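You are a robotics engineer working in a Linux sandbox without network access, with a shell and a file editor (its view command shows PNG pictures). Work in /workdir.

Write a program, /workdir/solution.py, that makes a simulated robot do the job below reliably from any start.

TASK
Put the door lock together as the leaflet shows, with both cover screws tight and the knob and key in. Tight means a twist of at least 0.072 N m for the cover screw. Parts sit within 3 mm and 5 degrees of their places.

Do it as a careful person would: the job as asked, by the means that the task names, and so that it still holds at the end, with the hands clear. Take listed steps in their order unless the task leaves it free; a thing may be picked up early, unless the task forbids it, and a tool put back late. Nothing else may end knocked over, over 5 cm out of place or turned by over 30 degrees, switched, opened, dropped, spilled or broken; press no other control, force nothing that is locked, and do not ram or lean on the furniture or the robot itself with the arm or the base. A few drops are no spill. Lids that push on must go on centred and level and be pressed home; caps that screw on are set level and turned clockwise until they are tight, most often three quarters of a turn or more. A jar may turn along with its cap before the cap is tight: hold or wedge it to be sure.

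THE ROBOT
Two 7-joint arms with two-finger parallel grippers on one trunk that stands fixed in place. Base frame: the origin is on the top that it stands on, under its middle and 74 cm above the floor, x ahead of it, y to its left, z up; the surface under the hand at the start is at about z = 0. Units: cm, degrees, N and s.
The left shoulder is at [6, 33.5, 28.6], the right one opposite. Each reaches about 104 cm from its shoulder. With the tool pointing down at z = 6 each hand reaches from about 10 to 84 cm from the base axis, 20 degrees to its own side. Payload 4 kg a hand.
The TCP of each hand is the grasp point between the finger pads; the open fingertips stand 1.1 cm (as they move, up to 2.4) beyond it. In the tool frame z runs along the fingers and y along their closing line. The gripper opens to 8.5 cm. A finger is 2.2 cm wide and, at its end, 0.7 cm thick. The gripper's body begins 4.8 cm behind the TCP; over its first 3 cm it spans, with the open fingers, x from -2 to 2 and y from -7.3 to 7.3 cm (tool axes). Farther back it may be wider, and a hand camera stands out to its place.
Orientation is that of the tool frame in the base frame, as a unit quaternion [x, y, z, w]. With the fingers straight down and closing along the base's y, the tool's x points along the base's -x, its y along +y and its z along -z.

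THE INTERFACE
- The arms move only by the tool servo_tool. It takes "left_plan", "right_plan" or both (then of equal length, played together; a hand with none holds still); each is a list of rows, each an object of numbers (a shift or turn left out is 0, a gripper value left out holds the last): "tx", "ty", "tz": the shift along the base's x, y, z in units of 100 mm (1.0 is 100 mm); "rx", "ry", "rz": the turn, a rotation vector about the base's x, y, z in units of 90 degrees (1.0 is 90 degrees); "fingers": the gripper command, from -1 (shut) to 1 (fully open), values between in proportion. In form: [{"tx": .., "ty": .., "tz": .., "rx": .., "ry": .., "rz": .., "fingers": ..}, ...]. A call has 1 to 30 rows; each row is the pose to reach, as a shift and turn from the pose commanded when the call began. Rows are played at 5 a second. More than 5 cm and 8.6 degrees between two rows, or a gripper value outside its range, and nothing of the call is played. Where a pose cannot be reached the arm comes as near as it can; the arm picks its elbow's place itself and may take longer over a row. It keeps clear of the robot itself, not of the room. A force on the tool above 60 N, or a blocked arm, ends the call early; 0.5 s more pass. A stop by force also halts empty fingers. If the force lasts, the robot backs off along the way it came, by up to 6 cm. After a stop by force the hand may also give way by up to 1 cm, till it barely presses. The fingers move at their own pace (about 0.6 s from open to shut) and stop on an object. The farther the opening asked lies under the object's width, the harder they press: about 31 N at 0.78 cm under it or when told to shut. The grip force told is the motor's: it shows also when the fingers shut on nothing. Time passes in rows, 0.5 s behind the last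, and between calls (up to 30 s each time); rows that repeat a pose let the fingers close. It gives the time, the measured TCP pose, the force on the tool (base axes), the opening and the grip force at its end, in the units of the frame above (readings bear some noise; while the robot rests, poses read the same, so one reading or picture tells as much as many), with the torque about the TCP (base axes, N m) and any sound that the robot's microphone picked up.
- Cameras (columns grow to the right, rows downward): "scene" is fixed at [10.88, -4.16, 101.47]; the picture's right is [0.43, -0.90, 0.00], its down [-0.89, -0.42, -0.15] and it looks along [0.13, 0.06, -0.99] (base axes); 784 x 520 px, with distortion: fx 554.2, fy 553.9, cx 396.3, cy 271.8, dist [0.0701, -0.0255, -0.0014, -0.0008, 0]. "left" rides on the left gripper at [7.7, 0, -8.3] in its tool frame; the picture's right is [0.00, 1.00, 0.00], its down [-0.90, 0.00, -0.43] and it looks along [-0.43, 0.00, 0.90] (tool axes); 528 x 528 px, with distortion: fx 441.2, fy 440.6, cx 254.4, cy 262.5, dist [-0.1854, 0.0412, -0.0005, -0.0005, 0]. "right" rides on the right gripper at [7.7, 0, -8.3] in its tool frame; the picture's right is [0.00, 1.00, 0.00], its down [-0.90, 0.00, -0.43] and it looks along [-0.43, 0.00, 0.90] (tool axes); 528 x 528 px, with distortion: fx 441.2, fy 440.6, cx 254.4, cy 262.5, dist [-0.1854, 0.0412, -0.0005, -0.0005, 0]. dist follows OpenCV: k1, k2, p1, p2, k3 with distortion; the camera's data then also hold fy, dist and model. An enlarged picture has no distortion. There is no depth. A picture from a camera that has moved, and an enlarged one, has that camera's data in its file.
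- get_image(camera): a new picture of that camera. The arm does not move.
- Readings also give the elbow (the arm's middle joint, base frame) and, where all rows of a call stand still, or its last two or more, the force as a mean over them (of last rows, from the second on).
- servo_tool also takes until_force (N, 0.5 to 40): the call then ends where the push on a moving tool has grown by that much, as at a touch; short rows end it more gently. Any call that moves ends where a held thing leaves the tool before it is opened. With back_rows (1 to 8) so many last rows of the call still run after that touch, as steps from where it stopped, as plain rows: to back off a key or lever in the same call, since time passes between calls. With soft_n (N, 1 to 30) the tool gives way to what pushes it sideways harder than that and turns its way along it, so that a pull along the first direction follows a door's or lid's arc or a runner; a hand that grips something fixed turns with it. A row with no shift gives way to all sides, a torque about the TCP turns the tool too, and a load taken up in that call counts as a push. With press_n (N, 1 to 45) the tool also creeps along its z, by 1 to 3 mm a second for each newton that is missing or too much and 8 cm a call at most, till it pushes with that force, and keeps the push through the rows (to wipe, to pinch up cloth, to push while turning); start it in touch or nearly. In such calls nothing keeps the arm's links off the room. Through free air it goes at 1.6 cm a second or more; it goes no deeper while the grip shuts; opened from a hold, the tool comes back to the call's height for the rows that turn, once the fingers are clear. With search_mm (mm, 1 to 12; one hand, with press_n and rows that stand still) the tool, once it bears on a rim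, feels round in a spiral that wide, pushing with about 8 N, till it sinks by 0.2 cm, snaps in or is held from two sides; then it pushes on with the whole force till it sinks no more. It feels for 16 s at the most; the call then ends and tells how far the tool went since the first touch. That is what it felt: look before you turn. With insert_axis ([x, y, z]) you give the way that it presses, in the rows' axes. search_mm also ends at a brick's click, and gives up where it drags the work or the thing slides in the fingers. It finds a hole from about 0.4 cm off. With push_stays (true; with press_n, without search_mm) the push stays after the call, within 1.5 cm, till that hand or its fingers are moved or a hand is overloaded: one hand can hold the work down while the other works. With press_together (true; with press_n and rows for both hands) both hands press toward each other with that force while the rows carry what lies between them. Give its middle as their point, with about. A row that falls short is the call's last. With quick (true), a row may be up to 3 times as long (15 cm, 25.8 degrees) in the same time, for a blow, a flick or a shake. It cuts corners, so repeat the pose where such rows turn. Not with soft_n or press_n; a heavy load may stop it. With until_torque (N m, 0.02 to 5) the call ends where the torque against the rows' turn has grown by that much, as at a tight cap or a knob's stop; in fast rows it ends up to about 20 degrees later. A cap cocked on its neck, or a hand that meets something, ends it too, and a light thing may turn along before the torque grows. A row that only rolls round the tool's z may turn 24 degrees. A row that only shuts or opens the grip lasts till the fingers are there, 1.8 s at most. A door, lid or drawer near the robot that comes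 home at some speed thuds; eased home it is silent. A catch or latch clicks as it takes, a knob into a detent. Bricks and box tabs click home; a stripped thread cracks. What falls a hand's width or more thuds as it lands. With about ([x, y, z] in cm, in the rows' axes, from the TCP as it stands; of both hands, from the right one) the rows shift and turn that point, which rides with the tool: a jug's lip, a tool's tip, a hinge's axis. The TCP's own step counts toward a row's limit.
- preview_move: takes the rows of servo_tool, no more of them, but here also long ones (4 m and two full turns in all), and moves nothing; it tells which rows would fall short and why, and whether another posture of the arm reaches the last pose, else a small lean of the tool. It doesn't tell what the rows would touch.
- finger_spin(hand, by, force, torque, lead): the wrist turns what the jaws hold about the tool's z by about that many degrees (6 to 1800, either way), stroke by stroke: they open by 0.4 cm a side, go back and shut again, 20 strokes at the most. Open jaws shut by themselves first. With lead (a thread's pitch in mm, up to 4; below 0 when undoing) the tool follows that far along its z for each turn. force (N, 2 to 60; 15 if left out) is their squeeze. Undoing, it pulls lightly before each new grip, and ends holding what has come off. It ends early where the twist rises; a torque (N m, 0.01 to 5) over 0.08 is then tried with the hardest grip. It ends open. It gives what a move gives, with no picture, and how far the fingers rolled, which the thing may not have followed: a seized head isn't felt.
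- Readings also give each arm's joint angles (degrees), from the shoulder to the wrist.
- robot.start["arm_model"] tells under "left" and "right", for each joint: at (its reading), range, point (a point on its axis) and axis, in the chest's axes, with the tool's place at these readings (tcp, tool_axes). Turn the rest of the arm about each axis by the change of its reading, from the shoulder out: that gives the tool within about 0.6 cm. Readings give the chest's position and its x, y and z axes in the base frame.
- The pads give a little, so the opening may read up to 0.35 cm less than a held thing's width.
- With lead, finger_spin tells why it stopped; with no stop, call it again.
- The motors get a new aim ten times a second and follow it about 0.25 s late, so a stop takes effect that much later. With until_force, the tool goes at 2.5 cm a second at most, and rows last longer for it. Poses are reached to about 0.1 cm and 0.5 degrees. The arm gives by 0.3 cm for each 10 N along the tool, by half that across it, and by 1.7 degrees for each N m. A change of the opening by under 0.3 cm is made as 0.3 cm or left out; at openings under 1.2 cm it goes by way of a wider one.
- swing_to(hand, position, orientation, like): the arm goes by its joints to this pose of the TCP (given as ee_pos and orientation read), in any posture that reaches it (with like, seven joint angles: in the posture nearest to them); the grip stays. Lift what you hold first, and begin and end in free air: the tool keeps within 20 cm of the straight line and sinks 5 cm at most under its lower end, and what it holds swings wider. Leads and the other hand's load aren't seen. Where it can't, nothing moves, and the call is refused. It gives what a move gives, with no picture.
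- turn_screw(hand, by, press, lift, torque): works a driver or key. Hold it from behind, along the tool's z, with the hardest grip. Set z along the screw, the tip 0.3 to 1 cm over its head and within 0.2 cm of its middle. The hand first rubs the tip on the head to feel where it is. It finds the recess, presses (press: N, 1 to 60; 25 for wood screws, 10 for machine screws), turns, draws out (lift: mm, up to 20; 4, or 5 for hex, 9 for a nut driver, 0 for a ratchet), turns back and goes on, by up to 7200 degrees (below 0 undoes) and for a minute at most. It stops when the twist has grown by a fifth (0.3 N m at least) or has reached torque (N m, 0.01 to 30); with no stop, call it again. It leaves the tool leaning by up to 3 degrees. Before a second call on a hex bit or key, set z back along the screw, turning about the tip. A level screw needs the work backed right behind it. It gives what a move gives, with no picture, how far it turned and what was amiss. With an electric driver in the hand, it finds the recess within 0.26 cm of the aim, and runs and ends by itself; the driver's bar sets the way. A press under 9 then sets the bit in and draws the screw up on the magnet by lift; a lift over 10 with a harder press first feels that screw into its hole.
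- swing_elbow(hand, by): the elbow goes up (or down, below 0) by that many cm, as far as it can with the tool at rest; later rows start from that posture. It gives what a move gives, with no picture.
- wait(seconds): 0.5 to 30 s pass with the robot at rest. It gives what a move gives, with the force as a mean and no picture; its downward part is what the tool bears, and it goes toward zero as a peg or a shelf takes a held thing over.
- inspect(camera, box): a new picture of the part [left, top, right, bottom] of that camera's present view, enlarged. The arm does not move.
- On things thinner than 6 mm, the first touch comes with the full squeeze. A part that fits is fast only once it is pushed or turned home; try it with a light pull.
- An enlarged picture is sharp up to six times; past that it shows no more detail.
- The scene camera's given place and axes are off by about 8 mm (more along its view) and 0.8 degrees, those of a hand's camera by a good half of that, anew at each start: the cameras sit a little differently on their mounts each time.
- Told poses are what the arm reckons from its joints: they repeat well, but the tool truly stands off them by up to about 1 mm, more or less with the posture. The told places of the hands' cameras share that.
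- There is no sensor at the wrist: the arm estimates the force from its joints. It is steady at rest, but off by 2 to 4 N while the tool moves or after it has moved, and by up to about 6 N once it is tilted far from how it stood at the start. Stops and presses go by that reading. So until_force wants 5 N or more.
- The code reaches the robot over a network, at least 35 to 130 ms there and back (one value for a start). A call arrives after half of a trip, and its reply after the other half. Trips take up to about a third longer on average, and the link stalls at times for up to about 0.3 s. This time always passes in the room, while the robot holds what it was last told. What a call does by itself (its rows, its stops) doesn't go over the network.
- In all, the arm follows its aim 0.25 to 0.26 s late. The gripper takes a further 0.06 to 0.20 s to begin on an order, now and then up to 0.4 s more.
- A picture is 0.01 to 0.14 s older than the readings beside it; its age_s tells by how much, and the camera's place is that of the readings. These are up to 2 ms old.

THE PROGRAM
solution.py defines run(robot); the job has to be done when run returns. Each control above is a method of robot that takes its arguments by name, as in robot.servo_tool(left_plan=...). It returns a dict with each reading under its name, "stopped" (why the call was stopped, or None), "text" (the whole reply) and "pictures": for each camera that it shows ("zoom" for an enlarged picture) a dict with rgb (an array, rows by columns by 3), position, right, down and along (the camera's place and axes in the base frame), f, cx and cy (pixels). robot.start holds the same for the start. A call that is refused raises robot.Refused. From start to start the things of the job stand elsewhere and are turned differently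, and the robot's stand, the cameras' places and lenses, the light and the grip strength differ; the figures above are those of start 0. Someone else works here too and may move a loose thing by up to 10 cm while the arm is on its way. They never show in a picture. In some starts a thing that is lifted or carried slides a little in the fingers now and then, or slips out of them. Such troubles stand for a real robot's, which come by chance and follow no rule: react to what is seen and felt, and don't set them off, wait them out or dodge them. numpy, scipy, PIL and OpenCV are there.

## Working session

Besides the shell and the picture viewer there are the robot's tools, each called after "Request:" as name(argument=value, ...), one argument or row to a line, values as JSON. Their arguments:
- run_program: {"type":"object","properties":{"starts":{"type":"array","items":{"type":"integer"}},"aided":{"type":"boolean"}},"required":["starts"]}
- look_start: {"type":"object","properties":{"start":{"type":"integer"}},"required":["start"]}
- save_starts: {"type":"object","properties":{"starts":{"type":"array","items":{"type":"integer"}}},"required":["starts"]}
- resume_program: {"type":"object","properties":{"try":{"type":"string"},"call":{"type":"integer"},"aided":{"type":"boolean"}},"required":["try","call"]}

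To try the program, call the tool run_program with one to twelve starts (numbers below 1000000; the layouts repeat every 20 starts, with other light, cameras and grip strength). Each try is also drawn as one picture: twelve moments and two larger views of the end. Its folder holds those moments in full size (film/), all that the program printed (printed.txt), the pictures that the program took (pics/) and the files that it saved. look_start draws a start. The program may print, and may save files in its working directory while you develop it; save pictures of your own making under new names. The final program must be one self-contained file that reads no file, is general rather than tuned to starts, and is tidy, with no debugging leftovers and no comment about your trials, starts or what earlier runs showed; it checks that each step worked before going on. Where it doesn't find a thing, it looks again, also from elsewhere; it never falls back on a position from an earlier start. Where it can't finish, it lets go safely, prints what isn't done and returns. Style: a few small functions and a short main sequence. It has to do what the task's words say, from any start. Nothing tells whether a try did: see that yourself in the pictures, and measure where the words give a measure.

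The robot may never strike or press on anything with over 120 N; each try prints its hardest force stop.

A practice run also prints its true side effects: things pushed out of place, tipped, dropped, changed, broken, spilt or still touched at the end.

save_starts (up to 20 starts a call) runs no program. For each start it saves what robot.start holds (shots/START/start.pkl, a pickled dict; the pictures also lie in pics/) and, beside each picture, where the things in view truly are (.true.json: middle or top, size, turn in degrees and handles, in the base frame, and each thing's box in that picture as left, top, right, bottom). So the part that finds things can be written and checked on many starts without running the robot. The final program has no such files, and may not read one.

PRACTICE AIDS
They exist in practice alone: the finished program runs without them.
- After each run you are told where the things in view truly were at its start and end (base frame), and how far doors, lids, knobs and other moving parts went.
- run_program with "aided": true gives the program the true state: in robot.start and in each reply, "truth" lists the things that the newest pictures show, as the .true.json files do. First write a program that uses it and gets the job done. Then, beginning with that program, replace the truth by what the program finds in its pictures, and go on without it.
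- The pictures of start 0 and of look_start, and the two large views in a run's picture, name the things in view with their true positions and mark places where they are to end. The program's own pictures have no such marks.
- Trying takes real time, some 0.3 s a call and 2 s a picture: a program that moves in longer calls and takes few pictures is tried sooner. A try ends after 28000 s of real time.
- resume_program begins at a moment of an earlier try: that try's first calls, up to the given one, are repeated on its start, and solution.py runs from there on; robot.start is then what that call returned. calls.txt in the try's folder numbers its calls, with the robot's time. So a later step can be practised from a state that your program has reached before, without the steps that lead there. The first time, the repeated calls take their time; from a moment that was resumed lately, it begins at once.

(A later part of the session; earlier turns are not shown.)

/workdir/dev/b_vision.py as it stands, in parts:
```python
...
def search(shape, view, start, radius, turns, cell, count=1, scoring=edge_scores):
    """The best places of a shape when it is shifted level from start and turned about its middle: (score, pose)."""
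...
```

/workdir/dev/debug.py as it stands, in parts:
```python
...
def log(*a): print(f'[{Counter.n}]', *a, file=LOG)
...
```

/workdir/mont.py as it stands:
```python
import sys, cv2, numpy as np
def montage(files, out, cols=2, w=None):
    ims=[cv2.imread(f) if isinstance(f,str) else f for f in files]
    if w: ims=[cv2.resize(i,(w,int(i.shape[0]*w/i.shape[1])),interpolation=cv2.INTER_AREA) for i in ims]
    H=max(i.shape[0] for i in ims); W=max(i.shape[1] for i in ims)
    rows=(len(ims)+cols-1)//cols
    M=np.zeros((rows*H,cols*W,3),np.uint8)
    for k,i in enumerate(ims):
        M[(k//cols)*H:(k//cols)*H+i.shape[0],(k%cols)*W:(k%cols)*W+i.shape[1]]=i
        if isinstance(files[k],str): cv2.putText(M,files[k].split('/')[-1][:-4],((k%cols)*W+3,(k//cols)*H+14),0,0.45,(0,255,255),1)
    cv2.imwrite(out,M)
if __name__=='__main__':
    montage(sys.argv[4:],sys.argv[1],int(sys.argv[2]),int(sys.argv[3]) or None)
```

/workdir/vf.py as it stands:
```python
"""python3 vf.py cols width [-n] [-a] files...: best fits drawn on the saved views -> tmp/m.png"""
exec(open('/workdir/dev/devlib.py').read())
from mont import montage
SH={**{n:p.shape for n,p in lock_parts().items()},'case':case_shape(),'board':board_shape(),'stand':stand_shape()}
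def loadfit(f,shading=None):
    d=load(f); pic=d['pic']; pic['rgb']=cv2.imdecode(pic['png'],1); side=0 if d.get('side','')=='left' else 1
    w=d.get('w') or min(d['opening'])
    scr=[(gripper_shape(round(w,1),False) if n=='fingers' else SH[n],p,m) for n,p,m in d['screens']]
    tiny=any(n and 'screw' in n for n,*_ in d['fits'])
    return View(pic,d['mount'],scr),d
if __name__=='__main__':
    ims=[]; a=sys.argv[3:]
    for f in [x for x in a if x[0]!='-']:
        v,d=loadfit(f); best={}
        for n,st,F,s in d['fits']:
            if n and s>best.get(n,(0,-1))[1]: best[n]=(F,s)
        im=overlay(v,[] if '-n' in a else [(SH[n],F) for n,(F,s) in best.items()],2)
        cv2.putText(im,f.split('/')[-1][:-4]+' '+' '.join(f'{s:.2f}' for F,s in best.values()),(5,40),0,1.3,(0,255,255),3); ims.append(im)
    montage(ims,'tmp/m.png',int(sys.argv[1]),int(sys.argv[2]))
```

Request:
run_program(
  starts=[0,1,2,3],
  aided=true,
)

```text
start 0: the program ran to its end; ended at 513 s after 357 calls; force stops 0; side effects: lock screw1 is still touched; picture: runs/028_start0/film.png
truly, at the start (base frame, cm): dead bolt middle [18.0, 10.4, 1.5], turned 49.0 degrees; lock lever middle [26.0, 26.2, 2.0], turned -90.0 degrees; lock lever middle [32.2, 26.2, 2.0], turned -90.0 degrees; lock lever middle [38.4, 26.2, 2.0], turned -90.0 degrees; latch follower middle [42.3, 14.5, 2.2], turned -79.0 degrees; spring latch middle [47.5, 13.5, 1.9], turned -90.0 degrees; lock cover middle [28.0, -26.0, 2.9], turned -90.0 degrees; door knob middle [47.5, -11.0, 5.1], turned -90.0 degrees; door key middle [47.7, -2.5, 4.8], turned -90.0 degrees; cover screw middle [41.4, -15.6, 1.3], turned 35.0 degrees; cover screw middle [45.8, -21.2, 1.3], turned 51.0 degrees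; electric cross screwdriver middle [46.9, -31.5, 16.9], turned -90.0 degrees; way bar (green end pushed in: it drives in; red: o middle [46.4, -31.5, 11.8], slid to 0.5 (shut -0.5, open 0.5); electric cross screwdriver shaft middle [47.0, -31.5, 6.5], turned to -0.0 degrees (shut 0.0, open 360.0); tool block middle [47.0, -31.5, 4.5], turned -90.0 degrees; lock leaflet middle [63.7, -6.5, 13.3], turned -90.0 degrees
truly, at the end (base frame, cm): dead bolt middle [31.5, -2.4, 3.1], turned -90.0 degrees; latch follower middle [36.3, -9.2, 2.6], turned -90.0 degrees; spring latch middle [36.3, -4.0, 3.0], turned -90.0 degrees; lock cover middle [33.9, -6.6, 4.5], turned -90.0 degrees; door knob middle [47.5, -11.0, 5.1], turned -90.0 degrees; door key middle [47.7, -2.5, 4.8], turned -90.0 degrees; cover screw middle [33.9, -2.1, 6.0], turned 111.0 degrees; cover screw middle [45.8, -21.2, 1.3], turned 51.0 degrees; lock case middle [33.9, -6.5, 3.0], turned -90.0 degrees; lock work board middle [36.5, -6.5, 2.3], turned -90.0 degrees; electric cross screwdriver middle [46.9, -31.4, 16.9], turned -90.0 degrees; way bar (green end pushed in: it drives in; red: o middle [46.4, -31.4, 11.8], slid to 0.5 (shut -0.5, open 0.5); lock leaflet middle [63.7, -6.5, 13.3], turned -90.0 degrees; tool block middle [47.0, -31.5, 4.5], turned -90.0 degrees; cross screwdriver middle [34.0, -41.5, 2.5], turned 0.0 degrees; washing tub middle [48.5, -62.5, 5.0], turned -90.0 degrees
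truly, parts that move: way bar (green end pushed in: it drives in; red: o slides from -5 (shut) to 5 (open) mm: 5 at the start, 5 to 5 on the way, 5 at the end; electric cross screwdriver shaft turns from 0 (shut) to 360 (open) degrees: -0 at the start, -0 to -0 on the way, -0 at the end
unfinished screw1 Unfinished('the screw 1 does not go in')

start 1: the program ran to its end; ended at 599 s after 375 calls; force stops 0; side effects: none; picture: runs/028_start1/film.png
truly, at the start (base frame, cm): dead bolt middle [10.8, 6.6, 1.3], turned -140.0 degrees; lock lever middle [21.0, 26.2, 2.0], turned -90.0 degrees; lock lever middle [27.2, 26.2, 2.0], turned -90.0 degrees; lock lever middle [33.4, 26.2, 2.0], turned -90.0 degrees; latch follower middle [39.1, 15.2, 2.2], turned -91.0 degrees; spring latch middle [42.4, 26.9, 1.9], turned 130.0 degrees; lock cover middle [23.0, -26.0, 2.9], turned -90.0 degrees; door knob middle [42.5, -11.0, 5.1], turned -90.0 degrees; door key middle [42.7, -2.5, 4.8], turned -90.0 degrees; cover screw middle [44.0, -20.7, 1.3], turned -30.0 degrees; cover screw middle [34.6, 5.0, 1.3], turned -85.0 degrees; electric cross screwdriver middle [41.9, -31.5, 16.9], turned -90.0 degrees; way bar (green end pushed in: it drives in; red: o middle [41.4, -31.5, 11.8], slid to 0.5 (shut -0.5, open 0.5); lock leaflet middle [58.7, -6.5, 13.3], turned -90.0 degrees; electric cross screwdriver shaft middle [42.0, -31.5, 6.5], turned to -0.0 degrees (shut 0.0, open 360.0); tool block middle [42.0, -31.5, 4.5], turned -90.0 degrees
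truly, at the end (base frame, cm): dead bolt middle [26.6, -2.3, 2.3], turned -91.0 degrees; latch follower middle [31.4, -9.2, 2.3], turned -90.0 degrees; spring latch middle [31.3, -4.1, 2.3], turned -90.0 degrees; lock cover middle [29.0, -6.5, 4.0], turned -90.0 degrees; door knob middle [42.5, -11.0, 5.1], turned -90.0 degrees; door key middle [42.7, -2.5, 4.8], turned -90.0 degrees; cover screw middle [44.0, -20.7, 1.3], turned -30.0 degrees; cover screw middle [29.0, -2.0, 3.3], turned 161.0 degrees; electric cross screwdriver middle [41.9, -31.4, 16.9], turned -90.0 degrees; way bar (green end pushed in: it drives in; red: o middle [41.4, -31.4, 11.8], slid to 0.5 (shut -0.5, open 0.5); lock case middle [29.0, -6.5, 2.5], turned -90.0 degrees; lock work board middle [31.5, -6.5, 2.3], turned -90.0 degrees; lock leaflet middle [58.7, -6.5, 13.3], turned -90.0 degrees; tool block middle [42.0, -31.5, 4.5], turned -90.0 degrees; cross screwdriver middle [29.0, -41.5, 2.5], turned 0.0 degrees
truly, parts that move: way bar (green end pushed in: it drives in; red: o slides from -5 (shut) to 5 (open) mm: 5 at the start, 5 to 5 on the way, 5 at the end; electric cross screwdriver shaft turns from 0 (shut) to 360 (open) degrees: -0 at the start, -0 to -0 on the way, -0 at the end
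unfinished screw2 Unfinished('no hand can take the screw 2 to its place')

start 2: the program ran to its end; ended at 439 s after 287 calls; force stops 0; side effects: none; picture: runs/028_start2/film.png
truly, at the start (base frame, cm): dead bolt middle [25.6, 14.7, 1.9], turned -130.0 degrees; lock lever middle [26.0, 31.2, 2.0], turned -90.0 degrees; lock lever middle [32.2, 31.2, 2.0], turned -90.0 degrees; lock lever middle [38.4, 31.2, 2.0], turned -90.0 degrees; latch follower middle [47.8, 29.4, 2.2], turned -110.0 degrees; spring latch middle [47.5, 18.5, 1.9], turned -90.0 degrees; lock cover middle [28.0, -21.0, 2.9], turned -90.0 degrees; door knob middle [36.8, 14.1, 4.8], turned 166.0 degrees; door key middle [47.7, 2.5, 4.8], turned -90.0 degrees; cover screw middle [51.2, -11.6, 1.3], turned 86.0 degrees; cover screw middle [47.9, -11.9, 1.3], turned -117.0 degrees; electric cross screwdriver middle [46.9, -26.5, 16.9], turned -90.0 degrees; way bar (green end pushed in: it drives in; red: o middle [46.4, -26.5, 11.8], slid to 0.5 (shut -0.5, open 0.5); lock case middle [34.0, -1.5, 2.5], turned -90.0 degrees; lock work board middle [36.5, -1.5, 2.3], turned -90.0 degrees; electric cross screwdriver shaft middle [47.0, -26.5, 6.5], turned to 0.0 degrees (shut 0.0, open 360.0)
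truly, at the end (base frame, cm): dead bolt middle [31.6, 2.6, 2.3], turned -90.0 degrees; latch follower middle [36.4, -4.2, 2.3], turned -90.0 degrees; spring latch middle [36.4, 0.8, 2.3], turned -90.0 degrees; lock cover middle [33.9, -1.5, 4.1], turned -90.0 degrees; door knob middle [36.8, 14.1, 4.8], turned 166.0 degrees; door key middle [47.7, 2.5, 4.8], turned -90.0 degrees; cover screw middle [51.2, -11.6, 1.3], turned 86.0 degrees; cover screw middle [34.0, 3.0, 3.3], turned -138.0 degrees; lock case middle [34.0, -1.5, 2.5], turned -90.0 degrees; lock work board middle [36.5, -1.5, 2.3], turned -90.0 degrees; electric cross screwdriver middle [46.9, -26.5, 16.9], turned -90.0 degrees; way bar (green end pushed in: it drives in; red: o middle [46.4, -26.5, 11.8], slid to 0.5 (shut -0.5, open 0.5); lock leaflet middle [63.7, -1.5, 13.3], turned -90.0 degrees; washing tub middle [48.5, -57.5, 5.0], turned -90.0 degrees; orange gym shorts middle [49.5, -59.1, 4.1], its own corners (two of the hem, then the upper outer ends) [[53.2, -61.3, 0.6], [52.4, -53.1, 0.6], [52.0, -51.6, 3.2], [60.6, -60.2, 1.9]], the middle of its top edge [50.9, -52.1, 7.6], 17% lying open; cross screwdriver middle [34.0, -36.5, 2.5], turned 0.0 degrees
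truly, parts that move: way bar (green end pushed in: it drives in; red: o slides from -5 (shut) to 5 (open) mm: 5 at the start, 5 to 5 on the way, 5 at the end; electric cross screwdriver shaft turns from 0 (shut) to 360 (open) degrees: 0 at the start, 0 to 0 on the way, 0 at the end
unfinished screw2 Unfinished('no hand can take the screw 2 to its place')

start 3: the program ran to its end; ended at 262 s after 198 calls; force stops 0; side effects: lock lever2 is still touched; picture: runs/028_start3/film.png
truly, at the start (base frame, cm): dead bolt middle [16.0, -9.1, 0.9], turned -104.0 degrees; lock lever middle [26.0, 26.2, 2.0], turned -90.0 degrees; lock lever middle [32.2, 26.2, 2.0], turned -90.0 degrees; lock lever middle [38.4, 26.2, 2.0], turned -90.0 degrees; latch follower middle [36.7, 16.6, 2.2], turned -86.0 degrees; spring latch middle [45.1, 15.0, 1.9], turned -64.0 degrees; lock cover middle [28.0, -26.0, 2.9], turned -90.0 degrees; door knob middle [44.8, -14.9, 4.8], turned -108.0 degrees; door key middle [47.7, -2.5, 4.8], turned -90.0 degrees; cover screw middle [42.5, -20.5, 1.3], turned 40.0 degrees; cover screw middle [50.4, -18.1, 1.3], turned 30.0 degrees; electric cross screwdriver middle [46.9, -31.5, 16.9], turned -90.0 degrees; way bar (green end pushed in: it drives in; red: o middle [46.4, -31.5, 11.8], slid to 0.5 (shut -0.5, open 0.5); tool block middle [47.0, -31.5, 4.5], turned -90.0 degrees; cross screwdriver middle [34.0, -41.5, 2.5], turned 0.0 degrees; lock case middle [34.0, -6.5, 2.5], turned -90.0 degrees
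truly, at the end (base frame, cm): dead bolt middle [31.7, -2.5, 2.3], turned -90.0 degrees; lock lever middle [26.0, 26.1, 2.0], turned -90.0 degrees; lock lever middle [31.6, -4.6, 4.6], turned -90.0 degrees; lock lever middle [31.7, -4.9, 2.0], turned -90.0 degrees; latch follower middle [36.7, 16.5, 2.2], turned -86.0 degrees; spring latch middle [45.1, 15.0, 1.9], turned -64.0 degrees; lock cover middle [28.0, -26.0, 2.9], turned -90.0 degrees; door knob middle [44.8, -14.9, 4.8], turned -108.0 degrees; door key middle [47.7, -2.5, 4.8], turned -90.0 degrees; cover screw middle [42.5, -20.5, 1.3], turned 40.0 degrees; cover screw middle [50.4, -18.1, 1.3], turned 30.0 degrees; lock case middle [34.1, -6.5, 2.5], turned -90.0 degrees; lock work board middle [36.5, -6.5, 2.3], turned -90.0 degrees; lock leaflet middle [63.7, -6.5, 13.3], turned -90.0 degrees; tool block middle [47.0, -31.5, 4.5], turned -90.0 degrees; way bar (green end pushed in: it drives in; red: o middle [46.4, -31.5, 11.8], slid to 0.5 (shut -0.5, open 0.5)
truly, parts that move: way bar (green end pushed in: it drives in; red: o slides from -5 (shut) to 5 (open) mm: 5 at the start, 5 to 5 on the way, 5 at the end; electric cross screwdriver shaft turns from 0 (shut) to 360 (open) degrees: -0 at the start, -0 to -0 on the way, 0 at the end
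unfinished lever2 Unfinished('the lever 2 does not go in')
```

```bash
cd /workdir; ls -d runs/02[89]* runs/03*
```

```text
runs/028_start0
runs/028_start1
runs/028_start2
runs/028_start3ls: cannot access 'runs/03*': No such file or directory
```

```bash
cd /workdir && cat > sm.py <<'E'
"""python3 sm.py runs/NNN_*: one line a run: per step the calls, picks (failed), creeps stopped, low shares, drops"""
import sys,re
for r in sys.argv[1:]:
    out=[]; n0=0; c=dict(p=0,f=0,s=0,l=0,D=0,N=0,F=0,T=0)
    for l in open(r+'/log.txt'):
        m=re.match(r'\[(\d+)\] +(.*)',l)
        if not m: continue
        n,t=int(m[1]),m[2]
        if t.startswith('pick True'): c['p']+=1
        if t.startswith('pick False'): c['f']+=1
        if t.startswith('creep') and 'False' in t: c['s']+=1
        if t.startswith('measure') and '(' in t and float(re.search(r': ([\d.]+)\)',t)[1])<.6: c['l']+=1
        if t.startswith('DROPPED'): c['D']+=1
        if t.startswith('examine') and t.endswith('NO'): c['N']+=1
        if t.startswith('STOP') and 'was asked' not in t and 'twist' not in t and 'left the tool' not in t: c['F']+=1
        if t.startswith('travel') and float(t.split('err ')[1].split()[0])>.5: c['T']+=1
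        if t.startswith(('=====','unfinished')):
            w=t.split(); f=''.join(f'{k}{v}' for k,v in c.items() if v and (k,v)!=('p',1))
            out.append(('' if t[0]=='=' else 'FAIL ')+w[1][:3]+(w[1][-1] if w[1][-1].isdigit() else '')+(':'+f if f else '')); c=dict.fromkeys(c,0)
    print(r.split('/')[-1],n,' '.join(out))
E
python3 sm.py runs/028*; sed -n '/===== lever1/,$p' runs/028_start3/log.txt | cut -c1-150 | head -40; echo; sed -n '/===== latch/,$p' runs/028_start0/log.txt | cut -c1-150 | head -60
```

```text
028_start0 357 fin:N2 dea lev1 lev2 lev3 fol lat cov:s2 FAIL scr1:p3s12
028_start1 375 fin:N8 dea lev1 lev2 lev3:p4f1 fol lat:f1s1 cov scr1:p2 FAIL scr2:f1N2
028_start2 287 fin:N17 dea lev1 lev2 lev3 fol lat cov:s2 scr1:p2 FAIL scr2
028_start3 198 fin:N6 dea:p2 lev1 FAIL lev2:s8
[128] ===== lever1 t 189.5
[128] PLAN lever 2 -1.80 31.05 0.80 | -0.0 -0.0 0.0 -> [-2.4  0. ] right [270.1   0.    3.8]
[133] travel r [32.2 26.9 10.2] err 0.06 0.2 [ 85  65  56  52 -49  82  46] drift 55
[134] examine lever 2 r 0.78 (3: 0.78) 0.78 -1.90 30.99 0.84 | 0.0 0.0 0.0 0.78
[136] examine lever 2 r 0.82 (3: 0.82) 0.82 -1.91 31.01 0.88 | 0.0 -0.0 -0.0 0.82
[138] creep 1.10 True left [-0.04 -0.01  0.05] F [ 1.3 -1.7  0.3]
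[139] shut 2.21 44.1
[139] pick True w [2.69, 2.21]
[140] travel r [31.5 -4.1  7.9] err 0.05 0.0 [ 88  42  59 118 -49  49  90] drift 59
[141]  reg 0.82 0.83 0.06 -0.06 0.01 | 0.0 -0.0 0.1
[142] measure 0.69 (56: 0.76) 0.32 hand -0.10 -0.04 -0.00 | -0.0 1.2 -0.3  off -0.13 0.06 3.38 | -0.0 1.2 -0.4 w 2.21
[144]  reg 0.82 0.82 -0.00 -0.02 -0.01 | 0.0 -0.0 0.0
[145] measure 0.73 0.73 hand 0.01 -0.02 -0.00 | 0.1 0.7 0.0  off 0.06 -0.02 1.94 | -0.1 0.9 0.1 w 2.21
[147] creep 1.75 True left [ 0.01 -0.04 -0.04] F [0.6 0.8 1.4]
[148]  reg 0.84 0.84 -0.01 -0.01 -0.01 | -0.0 0.0 0.0
[149] measure 0.67 (56: 0.78) 0.46 hand -0.02 -0.26 -0.19 | -4.0 3.4 -0.0  off -0.01 -0.29 -0.00 | -4.1 3.5 0.1 w 2.21
[151] travel r [31.4 -4.1  8.2] err 0.05 0.4 [ 91  38  59 124 -54  39  94] drift 59
[152]  reg 0.80 0.80 0.02 0.03 0.04 | 0.0 -0.0 0.0
[153] measure 0.72 0.72 hand 0.03 0.03 -0.05 | 1.7 -0.3 0.1  off 0.01 -0.06 3.36 | 1.5 -0.3 -0.2 w 2.21
[155]  reg 0.84 0.84 -0.02 -0.02 -0.00 | 0.0 -0.0 -0.0
[156] measure 0.69 0.72 hand -0.01 -0.03 0.02 | 0.1 -0.3 -0.0  off 0.03 -0.02 1.92 | 0.1 -0.4 -0.1 w 2.21
[158]   STOP servo_tool stopped in row 3 (right hand): the force on the tool changed by as much as was asked; the 
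[158] creep 1.75 False left [0.01 0.01 1.36] F [ 1.4 -0.7  0.2]
[159]   STOP servo_tool stopped in row 2 (right hand): the force on the tool changed by as much as was asked; the 
[159] creep 1.36 False left [0.   0.01 1.33] F [ 1.2 -0.7  0. ]
[160]  reg 0.83 0.83 -0.02 0.01 -0.01 | 0.0 -0.0 -0.0
[161] measure 0.70 (56: 0.76) 0.26 hand -0.03 0.01 0.03 | -0.6 -0.1 -0.1  off 0.01 -0.00 1.61 | -1.0 -0.1 0.3 w 2.21
[163] travel r [31.4 -4.   8.2] err 0.03 0.2 [ 91  38  58 123 -52  41  92] drift 58
[164]  reg 0.80 0.80 -0.01 0.01 0.01 | 0.0 -0.0 0.0
[165] measure 0.70 0.70 hand -0.01 0.03 0.01 | -0.1 -0.0 0.0  off -0.03 0.05 3.42 | -0.0 0.1 -0.2 w 2.21
[167]  reg 0.83 0.83 0.01 -0.01 -0.01 | -0.0 -0.0 -0.0
[168] measure 0.73 0.74 hand -0.00 0.01 0.00 | 0.1 -0.0 0.0  off -0.04 -0.06 1.95 | 0.0 0.1 -0.2 w 2.21
[170]   STOP servo_tool stopped in row 3 (right hand): the force on the tool changed by as much as was asked; the 
[170] creep 1.66 False left [0.02 0.04 1.38] F [ 0.9 -0.8 -0.2]
[171]   STOP servo_tool stopped in row 3 (right hand): the force on the tool changed by as much as was asked; the 
[171] creep 1.38 False left [0.02 0.03 1.37] F [ 1.3 -1.4 -0.6]
[172]  reg 0.83 0.83 0.01 -0.00 -0.00 | -0.0 -0.0 -0.0
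[173] measure 0.67 (56: 0.74) 0.20 hand 0.00 -0.03 0.16 | -3.5 -0.1 -0.2  off 0.02 0.01 1.74 | -3.3 -0.2 -0.1 w 2.21
[175] travel r [31.4 -4.2  8.2] err 0.05 0.1 [ 87  35  54 126 -56  36  97] drift 54
[176]  reg 0.82 0.82 -0.03 -0.01 0.00 | 0.0 -0.0 -0.0

[200] ===== latch t 316.1
[200] PLAN cover -6.00 -19.50 1.20 | -0.0 0.0 0.0 -> [0. 0.] left [221.7  10.    4.2]
[204]  reg 0.76 0.76 0.01 -0.01 0.02 | 0.0 -0.0 -0.0
[208] examine cover l 0.93 (3: 0.93) 0.93 -5.96 -19.54 1.19 | 0.0 0.0 0.0 0.93
[210] examine cover l 0.90 (3: 0.90) 0.90 -5.93 -19.53 1.21 | -0.0 0.0 -0.1 0.90
[212] creep 1.50 True left [0.08 0.07 0.07] F [-1.  -1.3 -0.4]
[213] shut 2.53 31.0
[213] pick True w [2.53, 2.69]
[215]  reg 0.24 0.24 -0.00 0.00 0.00 | -0.0 -0.0 0.0
[216] measure 0.28 (56: 0.92) 0.26 hand 0.30 0.06 -0.15 | 0.9 -3.0 -2.7  off 0.27 0.02 2.08 | 0.7 -3.1 -3.0 w 2.53
[218]  reg 0.74 0.73 0.02 -0.00 -0.02 | 0.0 0.0 0.0
[219] measure 0.91 0.91 hand 0.02 0.02 0.02 | 0.1 0.0 -0.2  off -0.01 0.05 2.22 | 0.0 -0.0 -0.0 w 2.53
[221]  reg 0.60 0.60 -0.01 -0.04 -0.14 | 0.0 0.0 -0.1
[222] measure 0.86 0.93 hand -0.03 0.05 0.04 | 0.1 -0.0 0.0  off 0.03 -0.00 0.86 | 0.1 -0.1 0.0 w 2.53
[224]   STOP servo_tool stopped in row 4 (left hand): the force on the tool changed by as much as was asked; the c
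[224] creep 0.78 False left [-0.03  0.02  0.37] F [ 0.2 -2.6 -2. ]
[225]   STOP servo_tool stopped in row 2 (left hand): the force on the tool changed by as much as was asked; the c
[225] creep 0.37 False left [-0.02  0.02  0.37] F [ 0.  -2.6 -2. ]
[226]  reg 0.83 0.83 -0.02 -0.05 -0.01 | 0.0 -0.0 -0.1
[227] measure 0.94 0.93 hand -0.01 -0.03 -0.06 | -0.2 -0.1 -0.1  off -0.01 0.05 0.36 | -0.1 -0.1 0.1 w 2.53
[230]  reg 0.59 0.58 0.02 0.04 0.07 | 0.0 -0.0 0.1
[231] measure 0.85 0.87 hand 0.04 -0.03 0.02 | 0.0 0.2 -0.0  off -0.06 -0.07 2.20 | -0.1 0.4 -0.0 w 2.53
[233]  reg 0.58 0.48 0.01 0.07 -0.08 | 0.0 0.0 0.1
[234] measure 0.93 0.93 hand -0.00 -0.02 0.01 | 0.1 0.0 0.1  off 0.02 -0.06 0.78 | 0.0 -0.1 -0.1 w 2.53
[236] creep 0.74 True left [ 0.03 -0.03  0.18] F [-0.7 -1.6  2.7]
[237]  reg 0.46 0.78 -0.03 -0.10 0.05 | -0.0 -0.0 -0.2
[238] measure 0.86 0.86 hand -0.02 0.02 -0.02 | -0.1 0.1 -0.0  off 0.04 0.08 0.15 | -0.1 0.1 0.2 w 2.53
[241]  reg 0.57 0.51 0.01 0.02 -0.03 | 0.0 -0.0 0.0
[242] examine cover l 0.91 (3: 0.91) 0.91 0.01 0.08 2.44 | 0.0 -0.0 0.1 0.91
[242] ===== cover t 364.1
[242] PLAN screw 1 7.22 -8.07 0.21 | 57.9 67.4 -65.8 -> [-4. 22.] right [98.7  0.   2.5]
[248] examine screw 1 r 0.77 0.77 7.43 -7.97 0.21 | 59.9 66.3 -68.1 0.79
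[250] examine screw 1 r 0.82 0.82 7.41 -7.95 0.21 | 59.5 66.5 -67.7 0.81
[252]   STOP servo_tool stopped in row 8 (right hand): the force on the tool changed by as much as was asked; the 
[252] creep 1.98 False left [0.04 0.01 0.28] F [-0.1  1.3  2.7]
[253] shut 0.9 30.9
[253] pick True w [3.01, 0.9]
[254]  reg  0.00 0.00 0.00 | 0.0 0.0 -0.0
[255] measure 0.89 0.96 hand 0.01 -0.05 -0.01 | -0.0 -1.2 0.0  off -4.07 17.47 0.74 | 25.9 78.7 -29.8 w 0.90
[256]  reg  0.00 0.00 0.00 | 0.0 0.0 -0.0
[257] measure 0.93 0.93 hand -0.02 -0.01 0.03 | -0.0 -0.2 -0.0  off -3.96 17.41 -0.60 | 26.0 79.3 -29.8 w 0.90
[259] creep 0.31 True left [-0.01 -0.02  0.06] F [-1.4  0.3  2. ]
[259]  reg  0.00 0.00 0.00 | 0.0 0.0 -0.0
[260] measure 0.97 0.96 hand -0.03 0.02 -0.00 | -0.0 -0.1 -0.1  off -4.00 17.50 -0.88 | 26.2 79.5 -29.6 w 0.90
[262]  reg  0.00 0.00 0.00 | 0.0 0.0 -0.0
[263] examine screw 1 r 0.82 0.82 -4.04 21.98 0.20 | 25.6 79.8 -29.2 0.85
[263] PLAN screw 1 -4.04 21.98 0.20 | 25.6 79.8 -29.2 -> [0.  4.5] right [-35.8  50.    2.5]
[267] examine screw 1 r 0.63 0.63 -3.90 21.94 0.20 | 25.7 79.8 -29.3 0.78
[269] examine screw 1 r 0.68 0.68 -3.83 21.99 0.20 | 25.8 79.8 -29.3 0.80
[271]   STOP servo_tool stopped in row 8 (right hand): the force on the tool changed by as much as was asked; the 
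[271] creep 2.00 False left [0.03 0.03 0.29] F [0.1 1.3 3.9]
[272] shut 0.9 31.0
[272] pick True w [3.01, 0.9]
[274]  reg 0.78 0.78 0.01 -0.02 -0.15 | 0.0 0.0 -0.0
[275] measure 0.90 0.86 hand -0.00 0.05 0.01 | 1.2 -1.0 0.8  off -0.02 -0.02 3.31 | 0.5 -1.2 -39.3 w 0.90
[277]  reg 0.77 0.77 0.04 -0.02 -0.02 | 0.0 -0.0 0.0
[278] measure 0.88 0.87 hand -0.00 0.04 -0.00 | 0.2 -1.2 0.1  off 0.01 0.08 1.75 | -0.1 -1.2 -39.8 w 0.90
[280] creep 0.85 True left [0.01 0.   0.03] F [-0.9 -0.3 -0.5]
[281]  reg 0.70 0.71 -0.05 0.01 0.01 | 0.0 -0.0 -0.1
[282] measure 0.91 0.90 hand -0.04 -0.03 0.01 | 0.1 -0.2 0.1  off 0.01 0.01 0.82 | 0.2 0.0 -39.9 w 0.90
```

```bash
cd /workdir && sed -n '/^\[282\]/,$p' runs/028_start0/log.txt | grep -v STOP | cut -c1-130 | head -50;  python3 vf.py 4 450 runs/028_start3/fits/{145_me0,149_me0,161_me0,173_me0}.pkl runs/028_start0/fits/{242_ex0,282_me0}.pkl $(ls runs/028_start0/fits/*_me0.pkl | tail -2)
```

```text
[282] measure 0.91 0.90 hand -0.04 -0.03 0.01 | 0.1 -0.2 0.1  off 0.01 0.01 0.82 | 0.2 0.0 -39.9 w 0.90
[285]  reg 0.76 0.76 0.05 -0.00 -0.00 | 0.0 0.0 0.0
[286] examine screw 1 r 0.90 0.94 -0.17 4.72 1.57 | 0.0 0.3 -36.9 0.90
[286] PLAN screw 1 -0.17 4.72 1.57 | 0.0 0.3 -36.9 -> [0.  4.5] left [82.8  0.   2.5]
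[292] examine screw 1 l 0.97 0.96 -0.06 4.49 1.60 | -0.7 0.2 -40.0 0.97
[294] examine screw 1 l 0.87 0.89 -0.05 4.46 1.60 | -1.0 -0.0 -35.0 0.87
[296] creep 1.67 True left [ 0.03 -0.01 -0.04] F [ 0.  -1.   0.1]
[297] shut 0.9 30.9
[297] pick True w [0.9, 1.41]
[299]  reg 0.21 0.19 0.00 0.00 -0.00 | 0.0 -0.0 -0.0
[300] measure 0.93 0.91 hand 0.00 0.04 -0.01 | 2.3 1.8 -0.0  off -0.03 0.02 3.22 | 2.6 0.9 -39.9 w 0.90
[302]  reg 0.22 0.22 0.00 0.00 -0.00 | 0.0 -0.0 -0.0
[303] measure 0.65 (20: 0.87) 0.34 hand -0.36 0.40 0.05 | 9.7 10.2 -0.6  off 0.09 0.14 2.47 | 12.6 6.1 -40.5 w 0.93
[305] creep 0.96 False left [ 0.11 -0.09  0.65] F [-1.4 -1.7  1.2]
[306] creep 0.65 False left [ 0.1  -0.12  0.64] F [-0.9 -0.9  0.9]
[307]  reg 0.31 0.34 0.00 0.00 -0.00 | 0.0 -0.0 -0.0
[308] measure 0.65 (20: 0.94) 0.36 hand -0.25 0.34 -0.09 | 7.7 6.4 0.2  off 0.15 0.28 1.35 | 9.5 3.0 -39.7 w 0.90
[310] travel l [33.8 -1.5  8.9] err 0.06 0.3 [ 12  35 -34 124  -8   8  70] drift 62
[311]  reg 0.40 0.39 0.00 0.00 -0.00 | 0.0 -0.0 -0.0
[312] measure 0.97 0.91 hand -0.06 0.06 -0.03 | 0.6 0.6 -0.0  off 0.04 0.05 3.17 | 1.0 0.5 -39.8 w 0.90
[314]  reg 0.36 0.39 0.00 0.00 -0.00 | 0.0 -0.0 -0.0
[315] measure 0.90 0.91 hand -0.01 0.05 -0.02 | 1.5 -0.1 0.6  off 0.01 0.08 1.73 | 1.3 -0.7 -39.7 w 0.90
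[317] creep 0.85 False left [ 0.04 -0.03  0.6 ] F [-1.7 -2.2  0.7]
[318] creep 0.60 False left [ 0.05 -0.04  0.6 ] F [-1.6 -0.9 -0.8]
[319]  reg 0.36 0.35 0.00 0.00 -0.00 | 0.0 -0.0 -0.0
[320] measure 0.91 0.90 hand 0.01 0.05 -0.00 | 1.8 0.3 0.5  off 0.08 0.00 1.39 | 1.9 -0.2 -39.6 w 0.90
[322] travel l [33.9 -1.4  8.9] err 0.04 0.2 [  4  39 -41 125  -6   6  72] drift 71
[323]  reg 0.37 0.43 0.00 0.00 -0.00 | 0.0 -0.0 -0.0
[324] measure 0.93 0.94 hand -0.02 0.07 -0.02 | 1.8 0.5 0.4  off 0.04 0.07 3.22 | 1.9 -0.3 -39.3 w 0.90
[326]  reg 0.35 0.39 0.00 0.00 -0.00 | 0.0 -0.0 -0.0
[327] measure 0.88 0.92 hand -0.01 0.08 -0.04 | 0.9 0.3 0.2  off 0.03 0.11 1.61 | 0.9 -0.2 -39.6 w 0.90
[329] creep 0.95 False left [-0.06 -0.07  0.54] F [-0.6 -0.7 -0.3]
[330] creep 0.54 False left [-0.03 -0.04  0.54] F [-0.3 -2.1  0.1]
[331]  reg 0.34 0.35 0.00 0.00 -0.00 | 0.0 -0.0 -0.0
[332] measure 0.86 0.90 hand -0.01 0.03 -0.02 | 1.0 0.2 0.3  off -0.02 -0.02 1.32 | 0.9 -0.3 -39.8 w 0.90
[334] travel l [34.  -1.3  9. ] err 0.11 0.5 [ -2  43 -46 124  -4   7  74] drift 75
[335]  reg 0.35 0.42 0.00 0.00 -0.00 | 0.0 -0.0 -0.0
[336] measure 0.86 0.86 hand 0.00 -0.01 -0.00 | 0.7 0.1 0.2  off -0.05 0.08 3.28 | 0.8 0.3 -39.6 w 0.90
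[338]  reg 0.32 0.39 0.00 0.00 -0.00 | 0.0 -0.0 -0.0
[339] measure 0.84 0.88 hand -0.02 -0.01 -0.02 | 0.2 0.0 0.1  off 0.04 -0.04 1.66 | 0.3 -0.5 -40.1 w 0.90
[341] creep 0.86 False left [ 0.02 -0.03  0.49] F [-0.1  0.1  0.2]
[342] creep 0.49 False left [ 0.01 -0.03  0.49] F [-0.4 -0.4 -0.3]
[343]  reg 0.34 0.26 0.00 0.00 -0.00 | 0.0 -0.0 -0.0
[344] measure 0.85 0.94 hand -0.01 0.03 -0.02 | -0.2 -0.3 0.1  off 0.02 -0.02 1.28 | -0.5 -0.2 -39.8 w 0.90
[346] travel l [34.  -1.3  9. ] err 0.08 0.4 [ -3  44 -47 124  -3   8  74] drift 75
[347]  reg 0.33 0.43 0.00 0.00 -0.00 | 0.0 -0.0 -0.0
[348] measure 0.84 0.86 hand 0.01 0.02 0.00 | 0.7 0.3 0.1  off -0.06 0.07 3.19 | 0.9 0.4 -40.1 w 0.90
[350]  reg 0.32 0.28 0.00 0.00 -0.00 | 0.0 -0.0 -0.0
[351] measure 0.87 0.86 hand 0.01 0.00 0.00 | 0.2 0.1 0.0  off 0.02 -0.05 1.64 | 0.3 -0.1 -40.2 w 0.90
[353] creep 0.87 False left [0.07 0.04 0.47] F [-0.5 -1.6 -0.4]
```

View /workdir/tmp/m.png

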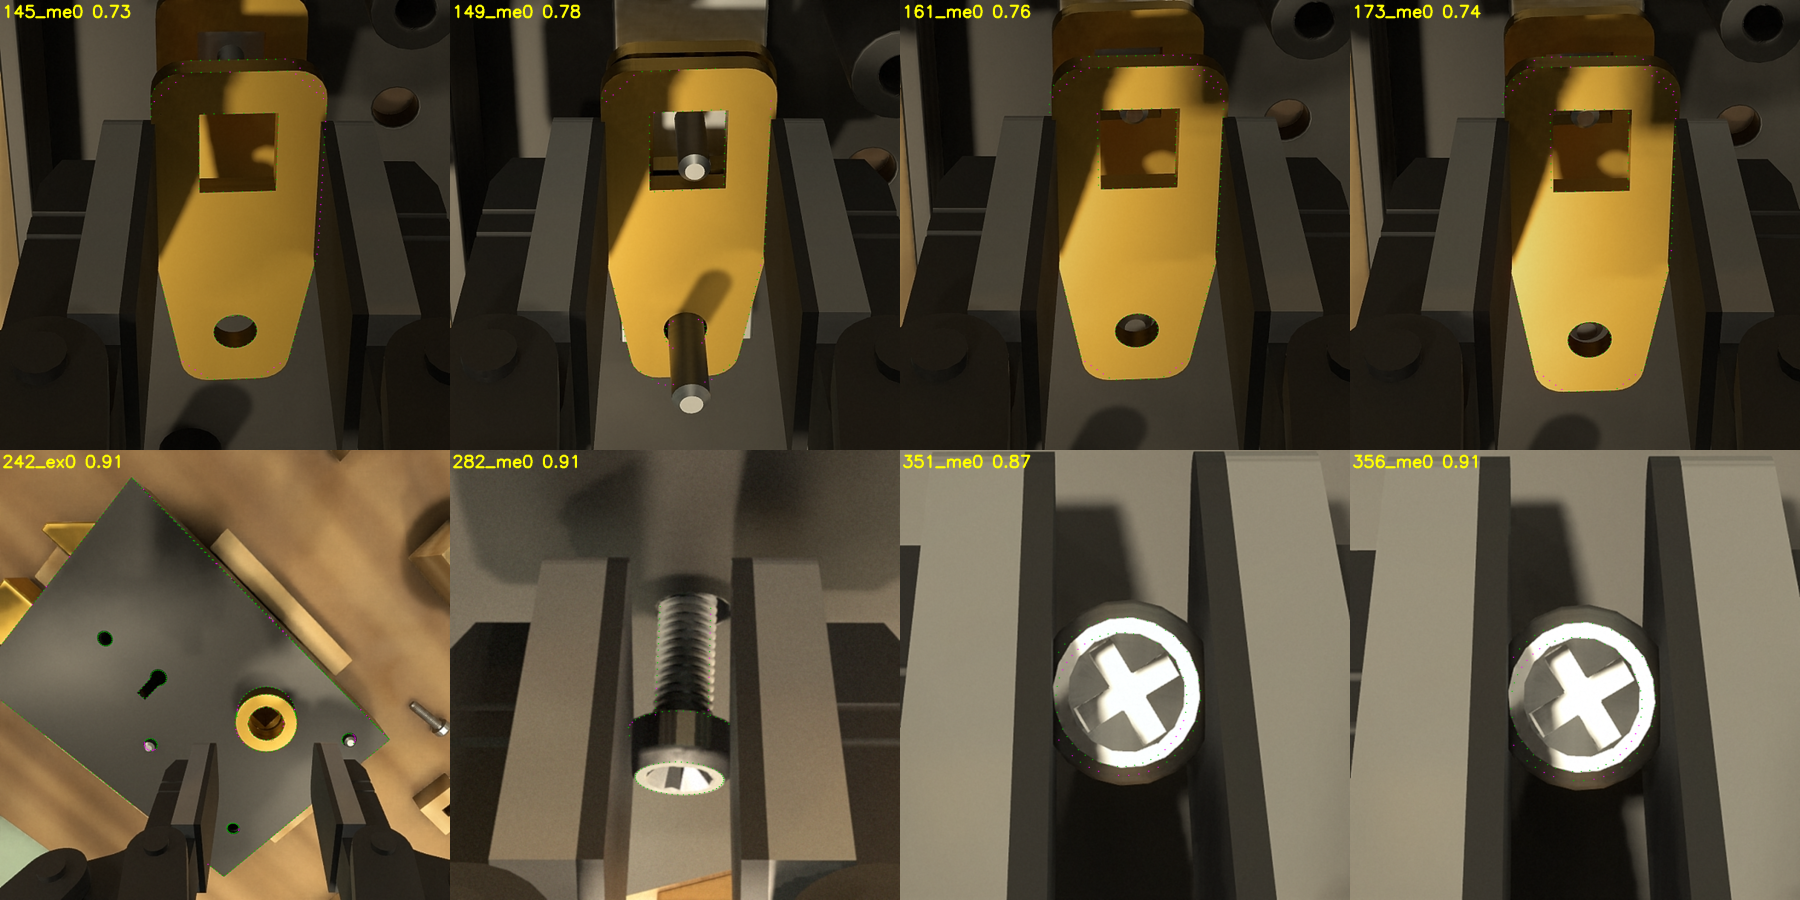

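```bash
cd /workdir && sed -n '/===== lever2/,/===== latch/p' runs/028_start1/log.txt | grep -v -E "STOP| reg |shut|travel" | cut -c1-130 | head -64; for k in 1 2; do grep -E "examine (cover|screw)" runs/028_start$k/log.txt | grep -v NO | cut -c1-120; done; sed -n '/===== latch/,/===== cover/p' runs/028_start2/log.txt | grep creep
```

```text
[124] ===== lever2 t 220.9
[124] PLAN lever 3 -8.00 31.05 0.80 | -0.0 0.0 0.0 -> [-2.4  0. ] right [270.    0.    3.8]
[128] examine lever 3 r 0.79 (3: 0.79) 0.79 -7.92 30.99 0.89 | 0.0 -0.0 0.1 0.79
[130] examine lever 3 r 0.80 (3: 0.80) 0.80 -7.94 30.99 0.89 | 0.0 0.0 0.1 0.80
[132] creep 1.17 True left [-0.02 -0.05  0.04] F [ 0.8  1.3 -0.1]
[133] pick True w [8.53, 2.21]
[136] measure 0.75 0.75 hand 0.02 0.01 -0.01 | -0.1 0.7 0.1  off -0.04 0.00 3.12 | -0.1 0.7 0.1 w 2.21
[139] measure 0.78 0.78 hand -0.01 -0.03 0.02 | -0.2 0.5 -0.1  off -0.03 -0.02 1.63 | 0.2 0.5 0.1 w 2.21
[141] creep 1.40 True left [ 0.06 -0.   -0.06] F [ 0.9 -1.2 -0.5]
[143] measure 0.77 0.76 hand -0.02 0.04 0.00 | 0.2 0.2 -0.1  off 0.03 0.04 0.19 | -0.2 0.1 -0.4 w 2.21
[147] examine lever 3 r 0.66 (18: 0.77) 0.60 -2.34 0.20 1.85 | -8.3 -1.1 -0.2 0.77
[147] PLAN lever 3 -2.34 0.20 1.85 | -8.3 -1.1 -0.2 -> [-2.4  0. ] right [269.9   0.    2.9]
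[149] examine lever 3 r 0.46 (33: 0.75) 0.49 -2.31 -0.22 1.35 | -17.9 -4.4 -1.0 0.75
[151] examine lever 3 r 0.54 (33: 0.74) 0.74 -2.35 0.03 1.46 | 0.1 -0.0 -0.2 0.74
[153] creep 1.92 True left [-0.03 -0.04 -0.06] F [-0.3  1.1  1.4]
[154] pick True w [8.53, 2.21]
[157] measure 0.79 0.79 hand -0.00 -0.04 0.01 | -0.1 -0.2 0.0  off 0.06 0.00 3.07 | -0.1 -0.2 0.3 w 2.21
[160] measure 0.79 0.79 hand 0.02 0.03 0.03 | -0.3 -0.1 0.2  off -0.05 0.00 1.61 | -0.1 -0.1 0.0 w 2.21
[162] creep 1.42 True left [-0.03 -0.   -0.02] F [ 1.   0.7 -0.3]
[164] measure 0.75 0.75 hand -0.02 0.01 -0.00 | 0.4 0.2 -0.2  off -0.01 -0.02 0.21 | 0.3 0.1 -0.1 w 2.21
[168] examine lever 3 r 0.57 (18: 0.79) 0.51 -2.39 0.26 1.98 | -7.0 -3.4 0.0 0.79
[168] PLAN lever 3 -2.39 0.26 1.98 | -7.0 -3.4 0.0 -> [-2.4  0. ] right [270.3   0.    2.9]
[170] examine lever 3 r 0.38 (18: 0.75) 0.73 -2.40 0.02 1.47 | 0.1 0.0 -0.1 0.73
[172] examine lever 3 r 0.76 (3: 0.76) 0.76 -2.43 -0.01 1.44 | 0.1 0.0 -0.2 0.76
[174] creep 1.83 True left [-0.01  0.06  0.08] F [0.7 1.4 0.4]
[175] pick True w [8.53, 2.21]
[178] measure 0.77 0.77 hand -0.00 0.02 0.01 | -0.2 -0.1 -0.0  off 0.06 -0.01 3.07 | -0.1 -0.1 0.3 w 2.21
[181] measure 0.77 0.77 hand 0.01 -0.02 -0.00 | 0.0 -0.1 0.0  off -0.03 -0.02 1.63 | -0.1 -0.2 -0.1 w 2.21
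[183] creep 1.39 True left [0.06 0.08 0.05] F [0.5 0.6 0.1]
[185] measure 0.67 (56: 0.72) 0.42 hand 0.04 -0.03 0.00 | 0.2 0.0 -0.0  off 0.05 0.05 0.27 | 0.1 0.1 0.1 w 2.21
[189] examine lever 3 r 0.64 (18: 0.77) 0.58 -2.33 0.23 1.86 | -7.1 -2.6 0.1 0.77
[189] PLAN lever 3 -2.33 0.23 1.86 | -7.1 -2.6 0.1 -> [-2.4  0. ] left [90.3  0.   2.9]
[195] examine lever 3 l 0.68 (3: 0.78) 0.58 -2.44 -0.08 2.11 | -5.1 -0.7 -0.4 0.78
[197] examine lever 3 l 0.56 (3: 0.78) 0.66 -2.41 -0.07 1.79 | -2.1 -0.1 -0.3 0.78
[199] creep 1.78 True left [ 0.04 -0.04  0.  ] F [1.5 1.3 1.5]
[202] pick False w [2.88, 2.69]
[202] PLAN lever 3 -2.41 -0.07 1.79 | -2.1 -0.1 -0.3 -> [-2.4  0. ] left [ 89.8 -10.    3.8]
[204] examine lever 3 l 0.52 (3: 0.75) 0.54 -2.50 -0.07 1.72 | -1.4 1.4 -0.2 0.75
[206] examine lever 3 l 0.58 (3: 0.80) 0.80 -2.48 0.02 1.48 | 0.0 -0.0 -0.2 0.80
[208] creep 1.25 True left [0.02 0.03 0.14] F [1.2 0.8 3.4]
[209] pick True w [2.12, 2.69]
[212] measure 0.45 0.78 hand -0.02 -0.11 -0.06 | -0.1 -0.2 0.1  off -0.03 0.01 2.90 | 0.0 -0.2 0.1 w 2.12
[215] measure 0.81 0.81 hand -0.01 0.06 -0.02 | 0.3 -0.1 0.1  off -0.02 0.01 1.55 | 0.3 -0.4 0.2 w 2.12
[217] creep 1.44 True left [-0.02 -0.02 -0.03] F [ 0.6 -1.2 -0.3]
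[219] measure 0.79 0.79 hand 0.00 -0.01 0.00 | -0.1 0.3 -0.0  off -0.07 -0.02 0.18 | -0.1 0.4 -0.4 w 2.12
[223] examine lever 3 l 0.79 (3: 0.79) 0.79 -2.45 0.01 1.46 | 0.0 -0.0 0.3 0.79
[223] ===== lever3 t 331.9
[223] PLAN follower 10.18 21.89 0.03 | 0.0 -0.0 -0.5 -> [ 2.4 -2.7] left [219.5  10.    3.4]
[227] examine follower l 0.83 (4: 0.84) 0.84 10.18 21.77 0.01 | -0.0 -0.0 -0.2 0.83
[229] examine follower l 0.87 (4: 0.87) 0.87 10.18 21.77 0.05 | 0.0 0.0 -0.6 0.87
[231] creep 1.91 True left [-0.04  0.05  0.05] F [ 1.4  0.1 -0.6]
[232] pick True w [1.81, 2.69]
[235] measure 0.80 0.80 hand -0.07 0.06 0.04 | 0.6 0.8 0.3  off -0.09 0.02 2.07 | 0.5 0.8 0.4 w 1.81
[238] measure 0.86 0.86 hand 0.07 -0.03 0.03 | 0.0 -0.2 0.3  off -0.04 0.01 0.61 | -0.1 -0.1 0.6 w 1.81
[240] creep 0.63 True left [-0.03  0.02  0.02] F [2.  0.5 1. ]
[242] measure 0.84 0.84 hand 0.01 0.03 -0.02 | 0.1 0.1 -0.1  off -0.03 0.03 0.04 | -0.1 -0.0 -0.4 w 1.81
[246] examine follower l 0.85 (4: 0.86) 0.86 2.39 -2.69 0.09 | -0.0 -0.0 0.0 0.85
[246] ===== follower t 362.7
[246] PLAN latch 10.75 36.88 -0.14 | -0.4 1.8 -139.6 -> [ 2.4 -1.9] right [130.4 -10.    2.2]
[253] examine latch r 0.69 (51: 0.78) 0.72 10.64 36.66 0.01 | 0.0 0.1 -140.3 0.70
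[255] examine latch r 0.71 (6: 0.72) 0.71 10.66 36.62 0.06 | 0.0 0.1 -140.6 0.71
[257] creep 2.21 False left [ 0.04 -0.05  0.38] F [0.9 0.1 3.1]
[258] creep 0.38 True left [0.02 0.08 0.38] F [ 2.1 -1.3  4.9]
[260] pick False w [2.29, 2.21]
[42] examine screw 1 l 0.59 0.59 4.66 10.99 0.21 | -24.9 80.0 28.3 0.76
[43] examine screw 2 l 0.67 0.67 4.72 11.03 0.21 | -24.7 80.0 28.0 0.80
[294] examine cover l 0.91 (3: 0.91) 0.90 -6.04 -19.55 1.23 | -0.0 -0.0 0.1 0.91
[296] examine cover l 0.92 (3: 0.92) 0.92 -6.04 -19.54 1.22 | 0.0 -0.0 0.1 0.92
[313] examine cover l 0.87 (3: 0.87) 0.86 0.00 -0.02 2.20 | -0.0 -0.0 0.1 0.87
[319] examine screw 1 r 0.85 0.85 4.69 10.83 0.21 | -23.3 80.3 26.5 0.87
[321] examine screw 1 r 0.88 0.88 4.72 10.79 0.21 | -24.1 80.1 27.4 0.89
[334] examine screw 1 r 0.87 0.87 -3.94 21.91 0.24 | 6.8 82.5 -7.6 0.86
[338] examine screw 1 r 0.73 0.73 -3.91 21.87 0.24 | 6.4 82.5 -7.2 0.82
[340] examine screw 1 r 0.71 0.71 -3.91 21.88 0.24 | 6.9 82.5 -7.8 0.82
[357] examine screw 1 r 0.95 0.96 -0.15 4.70 1.36 | 0.0 0.6 -34.1 0.95
[375] examine screw 2 r 0.67 0.67 16.83 4.90 0.20 | 112.5 12.2 -127.9 0.73
[47] examine screw 1 l 0.73 0.73 12.69 -10.34 0.21 | -0.0 82.7 0.0 0.79
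[48] examine screw 2 l 0.34 0.47 17.70 3.08 0.21 | 116.7 4.4 -132.7 0.63
[213] examine cover l 0.93 (3: 0.93) 0.93 -5.97 -19.52 1.20 | -0.1 -0.0 0.1 0.93
[215] examine cover l 0.91 (3: 0.92) 0.92 -5.99 -19.53 1.21 | -0.1 -0.0 0.1 0.92
[244] examine cover l 0.71 (3: 0.90) 0.74 -0.06 0.09 2.29 | -0.1 -1.3 0.3 0.90
[248] examine screw 1 l 0.60 0.60 12.79 -10.45 0.21 | -2.5 82.7 2.9 0.69
[250] examine screw 1 l 0.78 0.78 12.75 -10.37 0.21 | -0.7 82.7 0.8 0.77
[264] examine screw 1 l 0.71 0.71 4.03 21.98 0.20 | -32.4 78.1 36.7 0.77
[268] examine screw 1 l 0.70 0.70 4.01 22.07 0.20 | -31.5 78.3 35.8 0.81
[270] examine screw 1 l 0.79 0.79 4.02 22.05 0.20 | -31.7 78.3 36.0 0.85
[287] examine screw 1 l 0.90 0.90 -0.23 4.53 1.30 | -0.1 0.5 31.3 0.90
[217] creep 1.48 True left [ 0.06  0.01 -0.01] F [-0.4 -0.6  1.9]
[226] creep 0.75 False left [-0.08  0.02  0.51] F [ 0.4  0.1 -2.1]
[227] creep 0.51 False left [-0.01  0.02  0.49] F [-0.8  0.  -3.1]
[238] creep 0.64 True left [-0.04  0.04  0.09] F [-0.1 -1.  -2.3]
```

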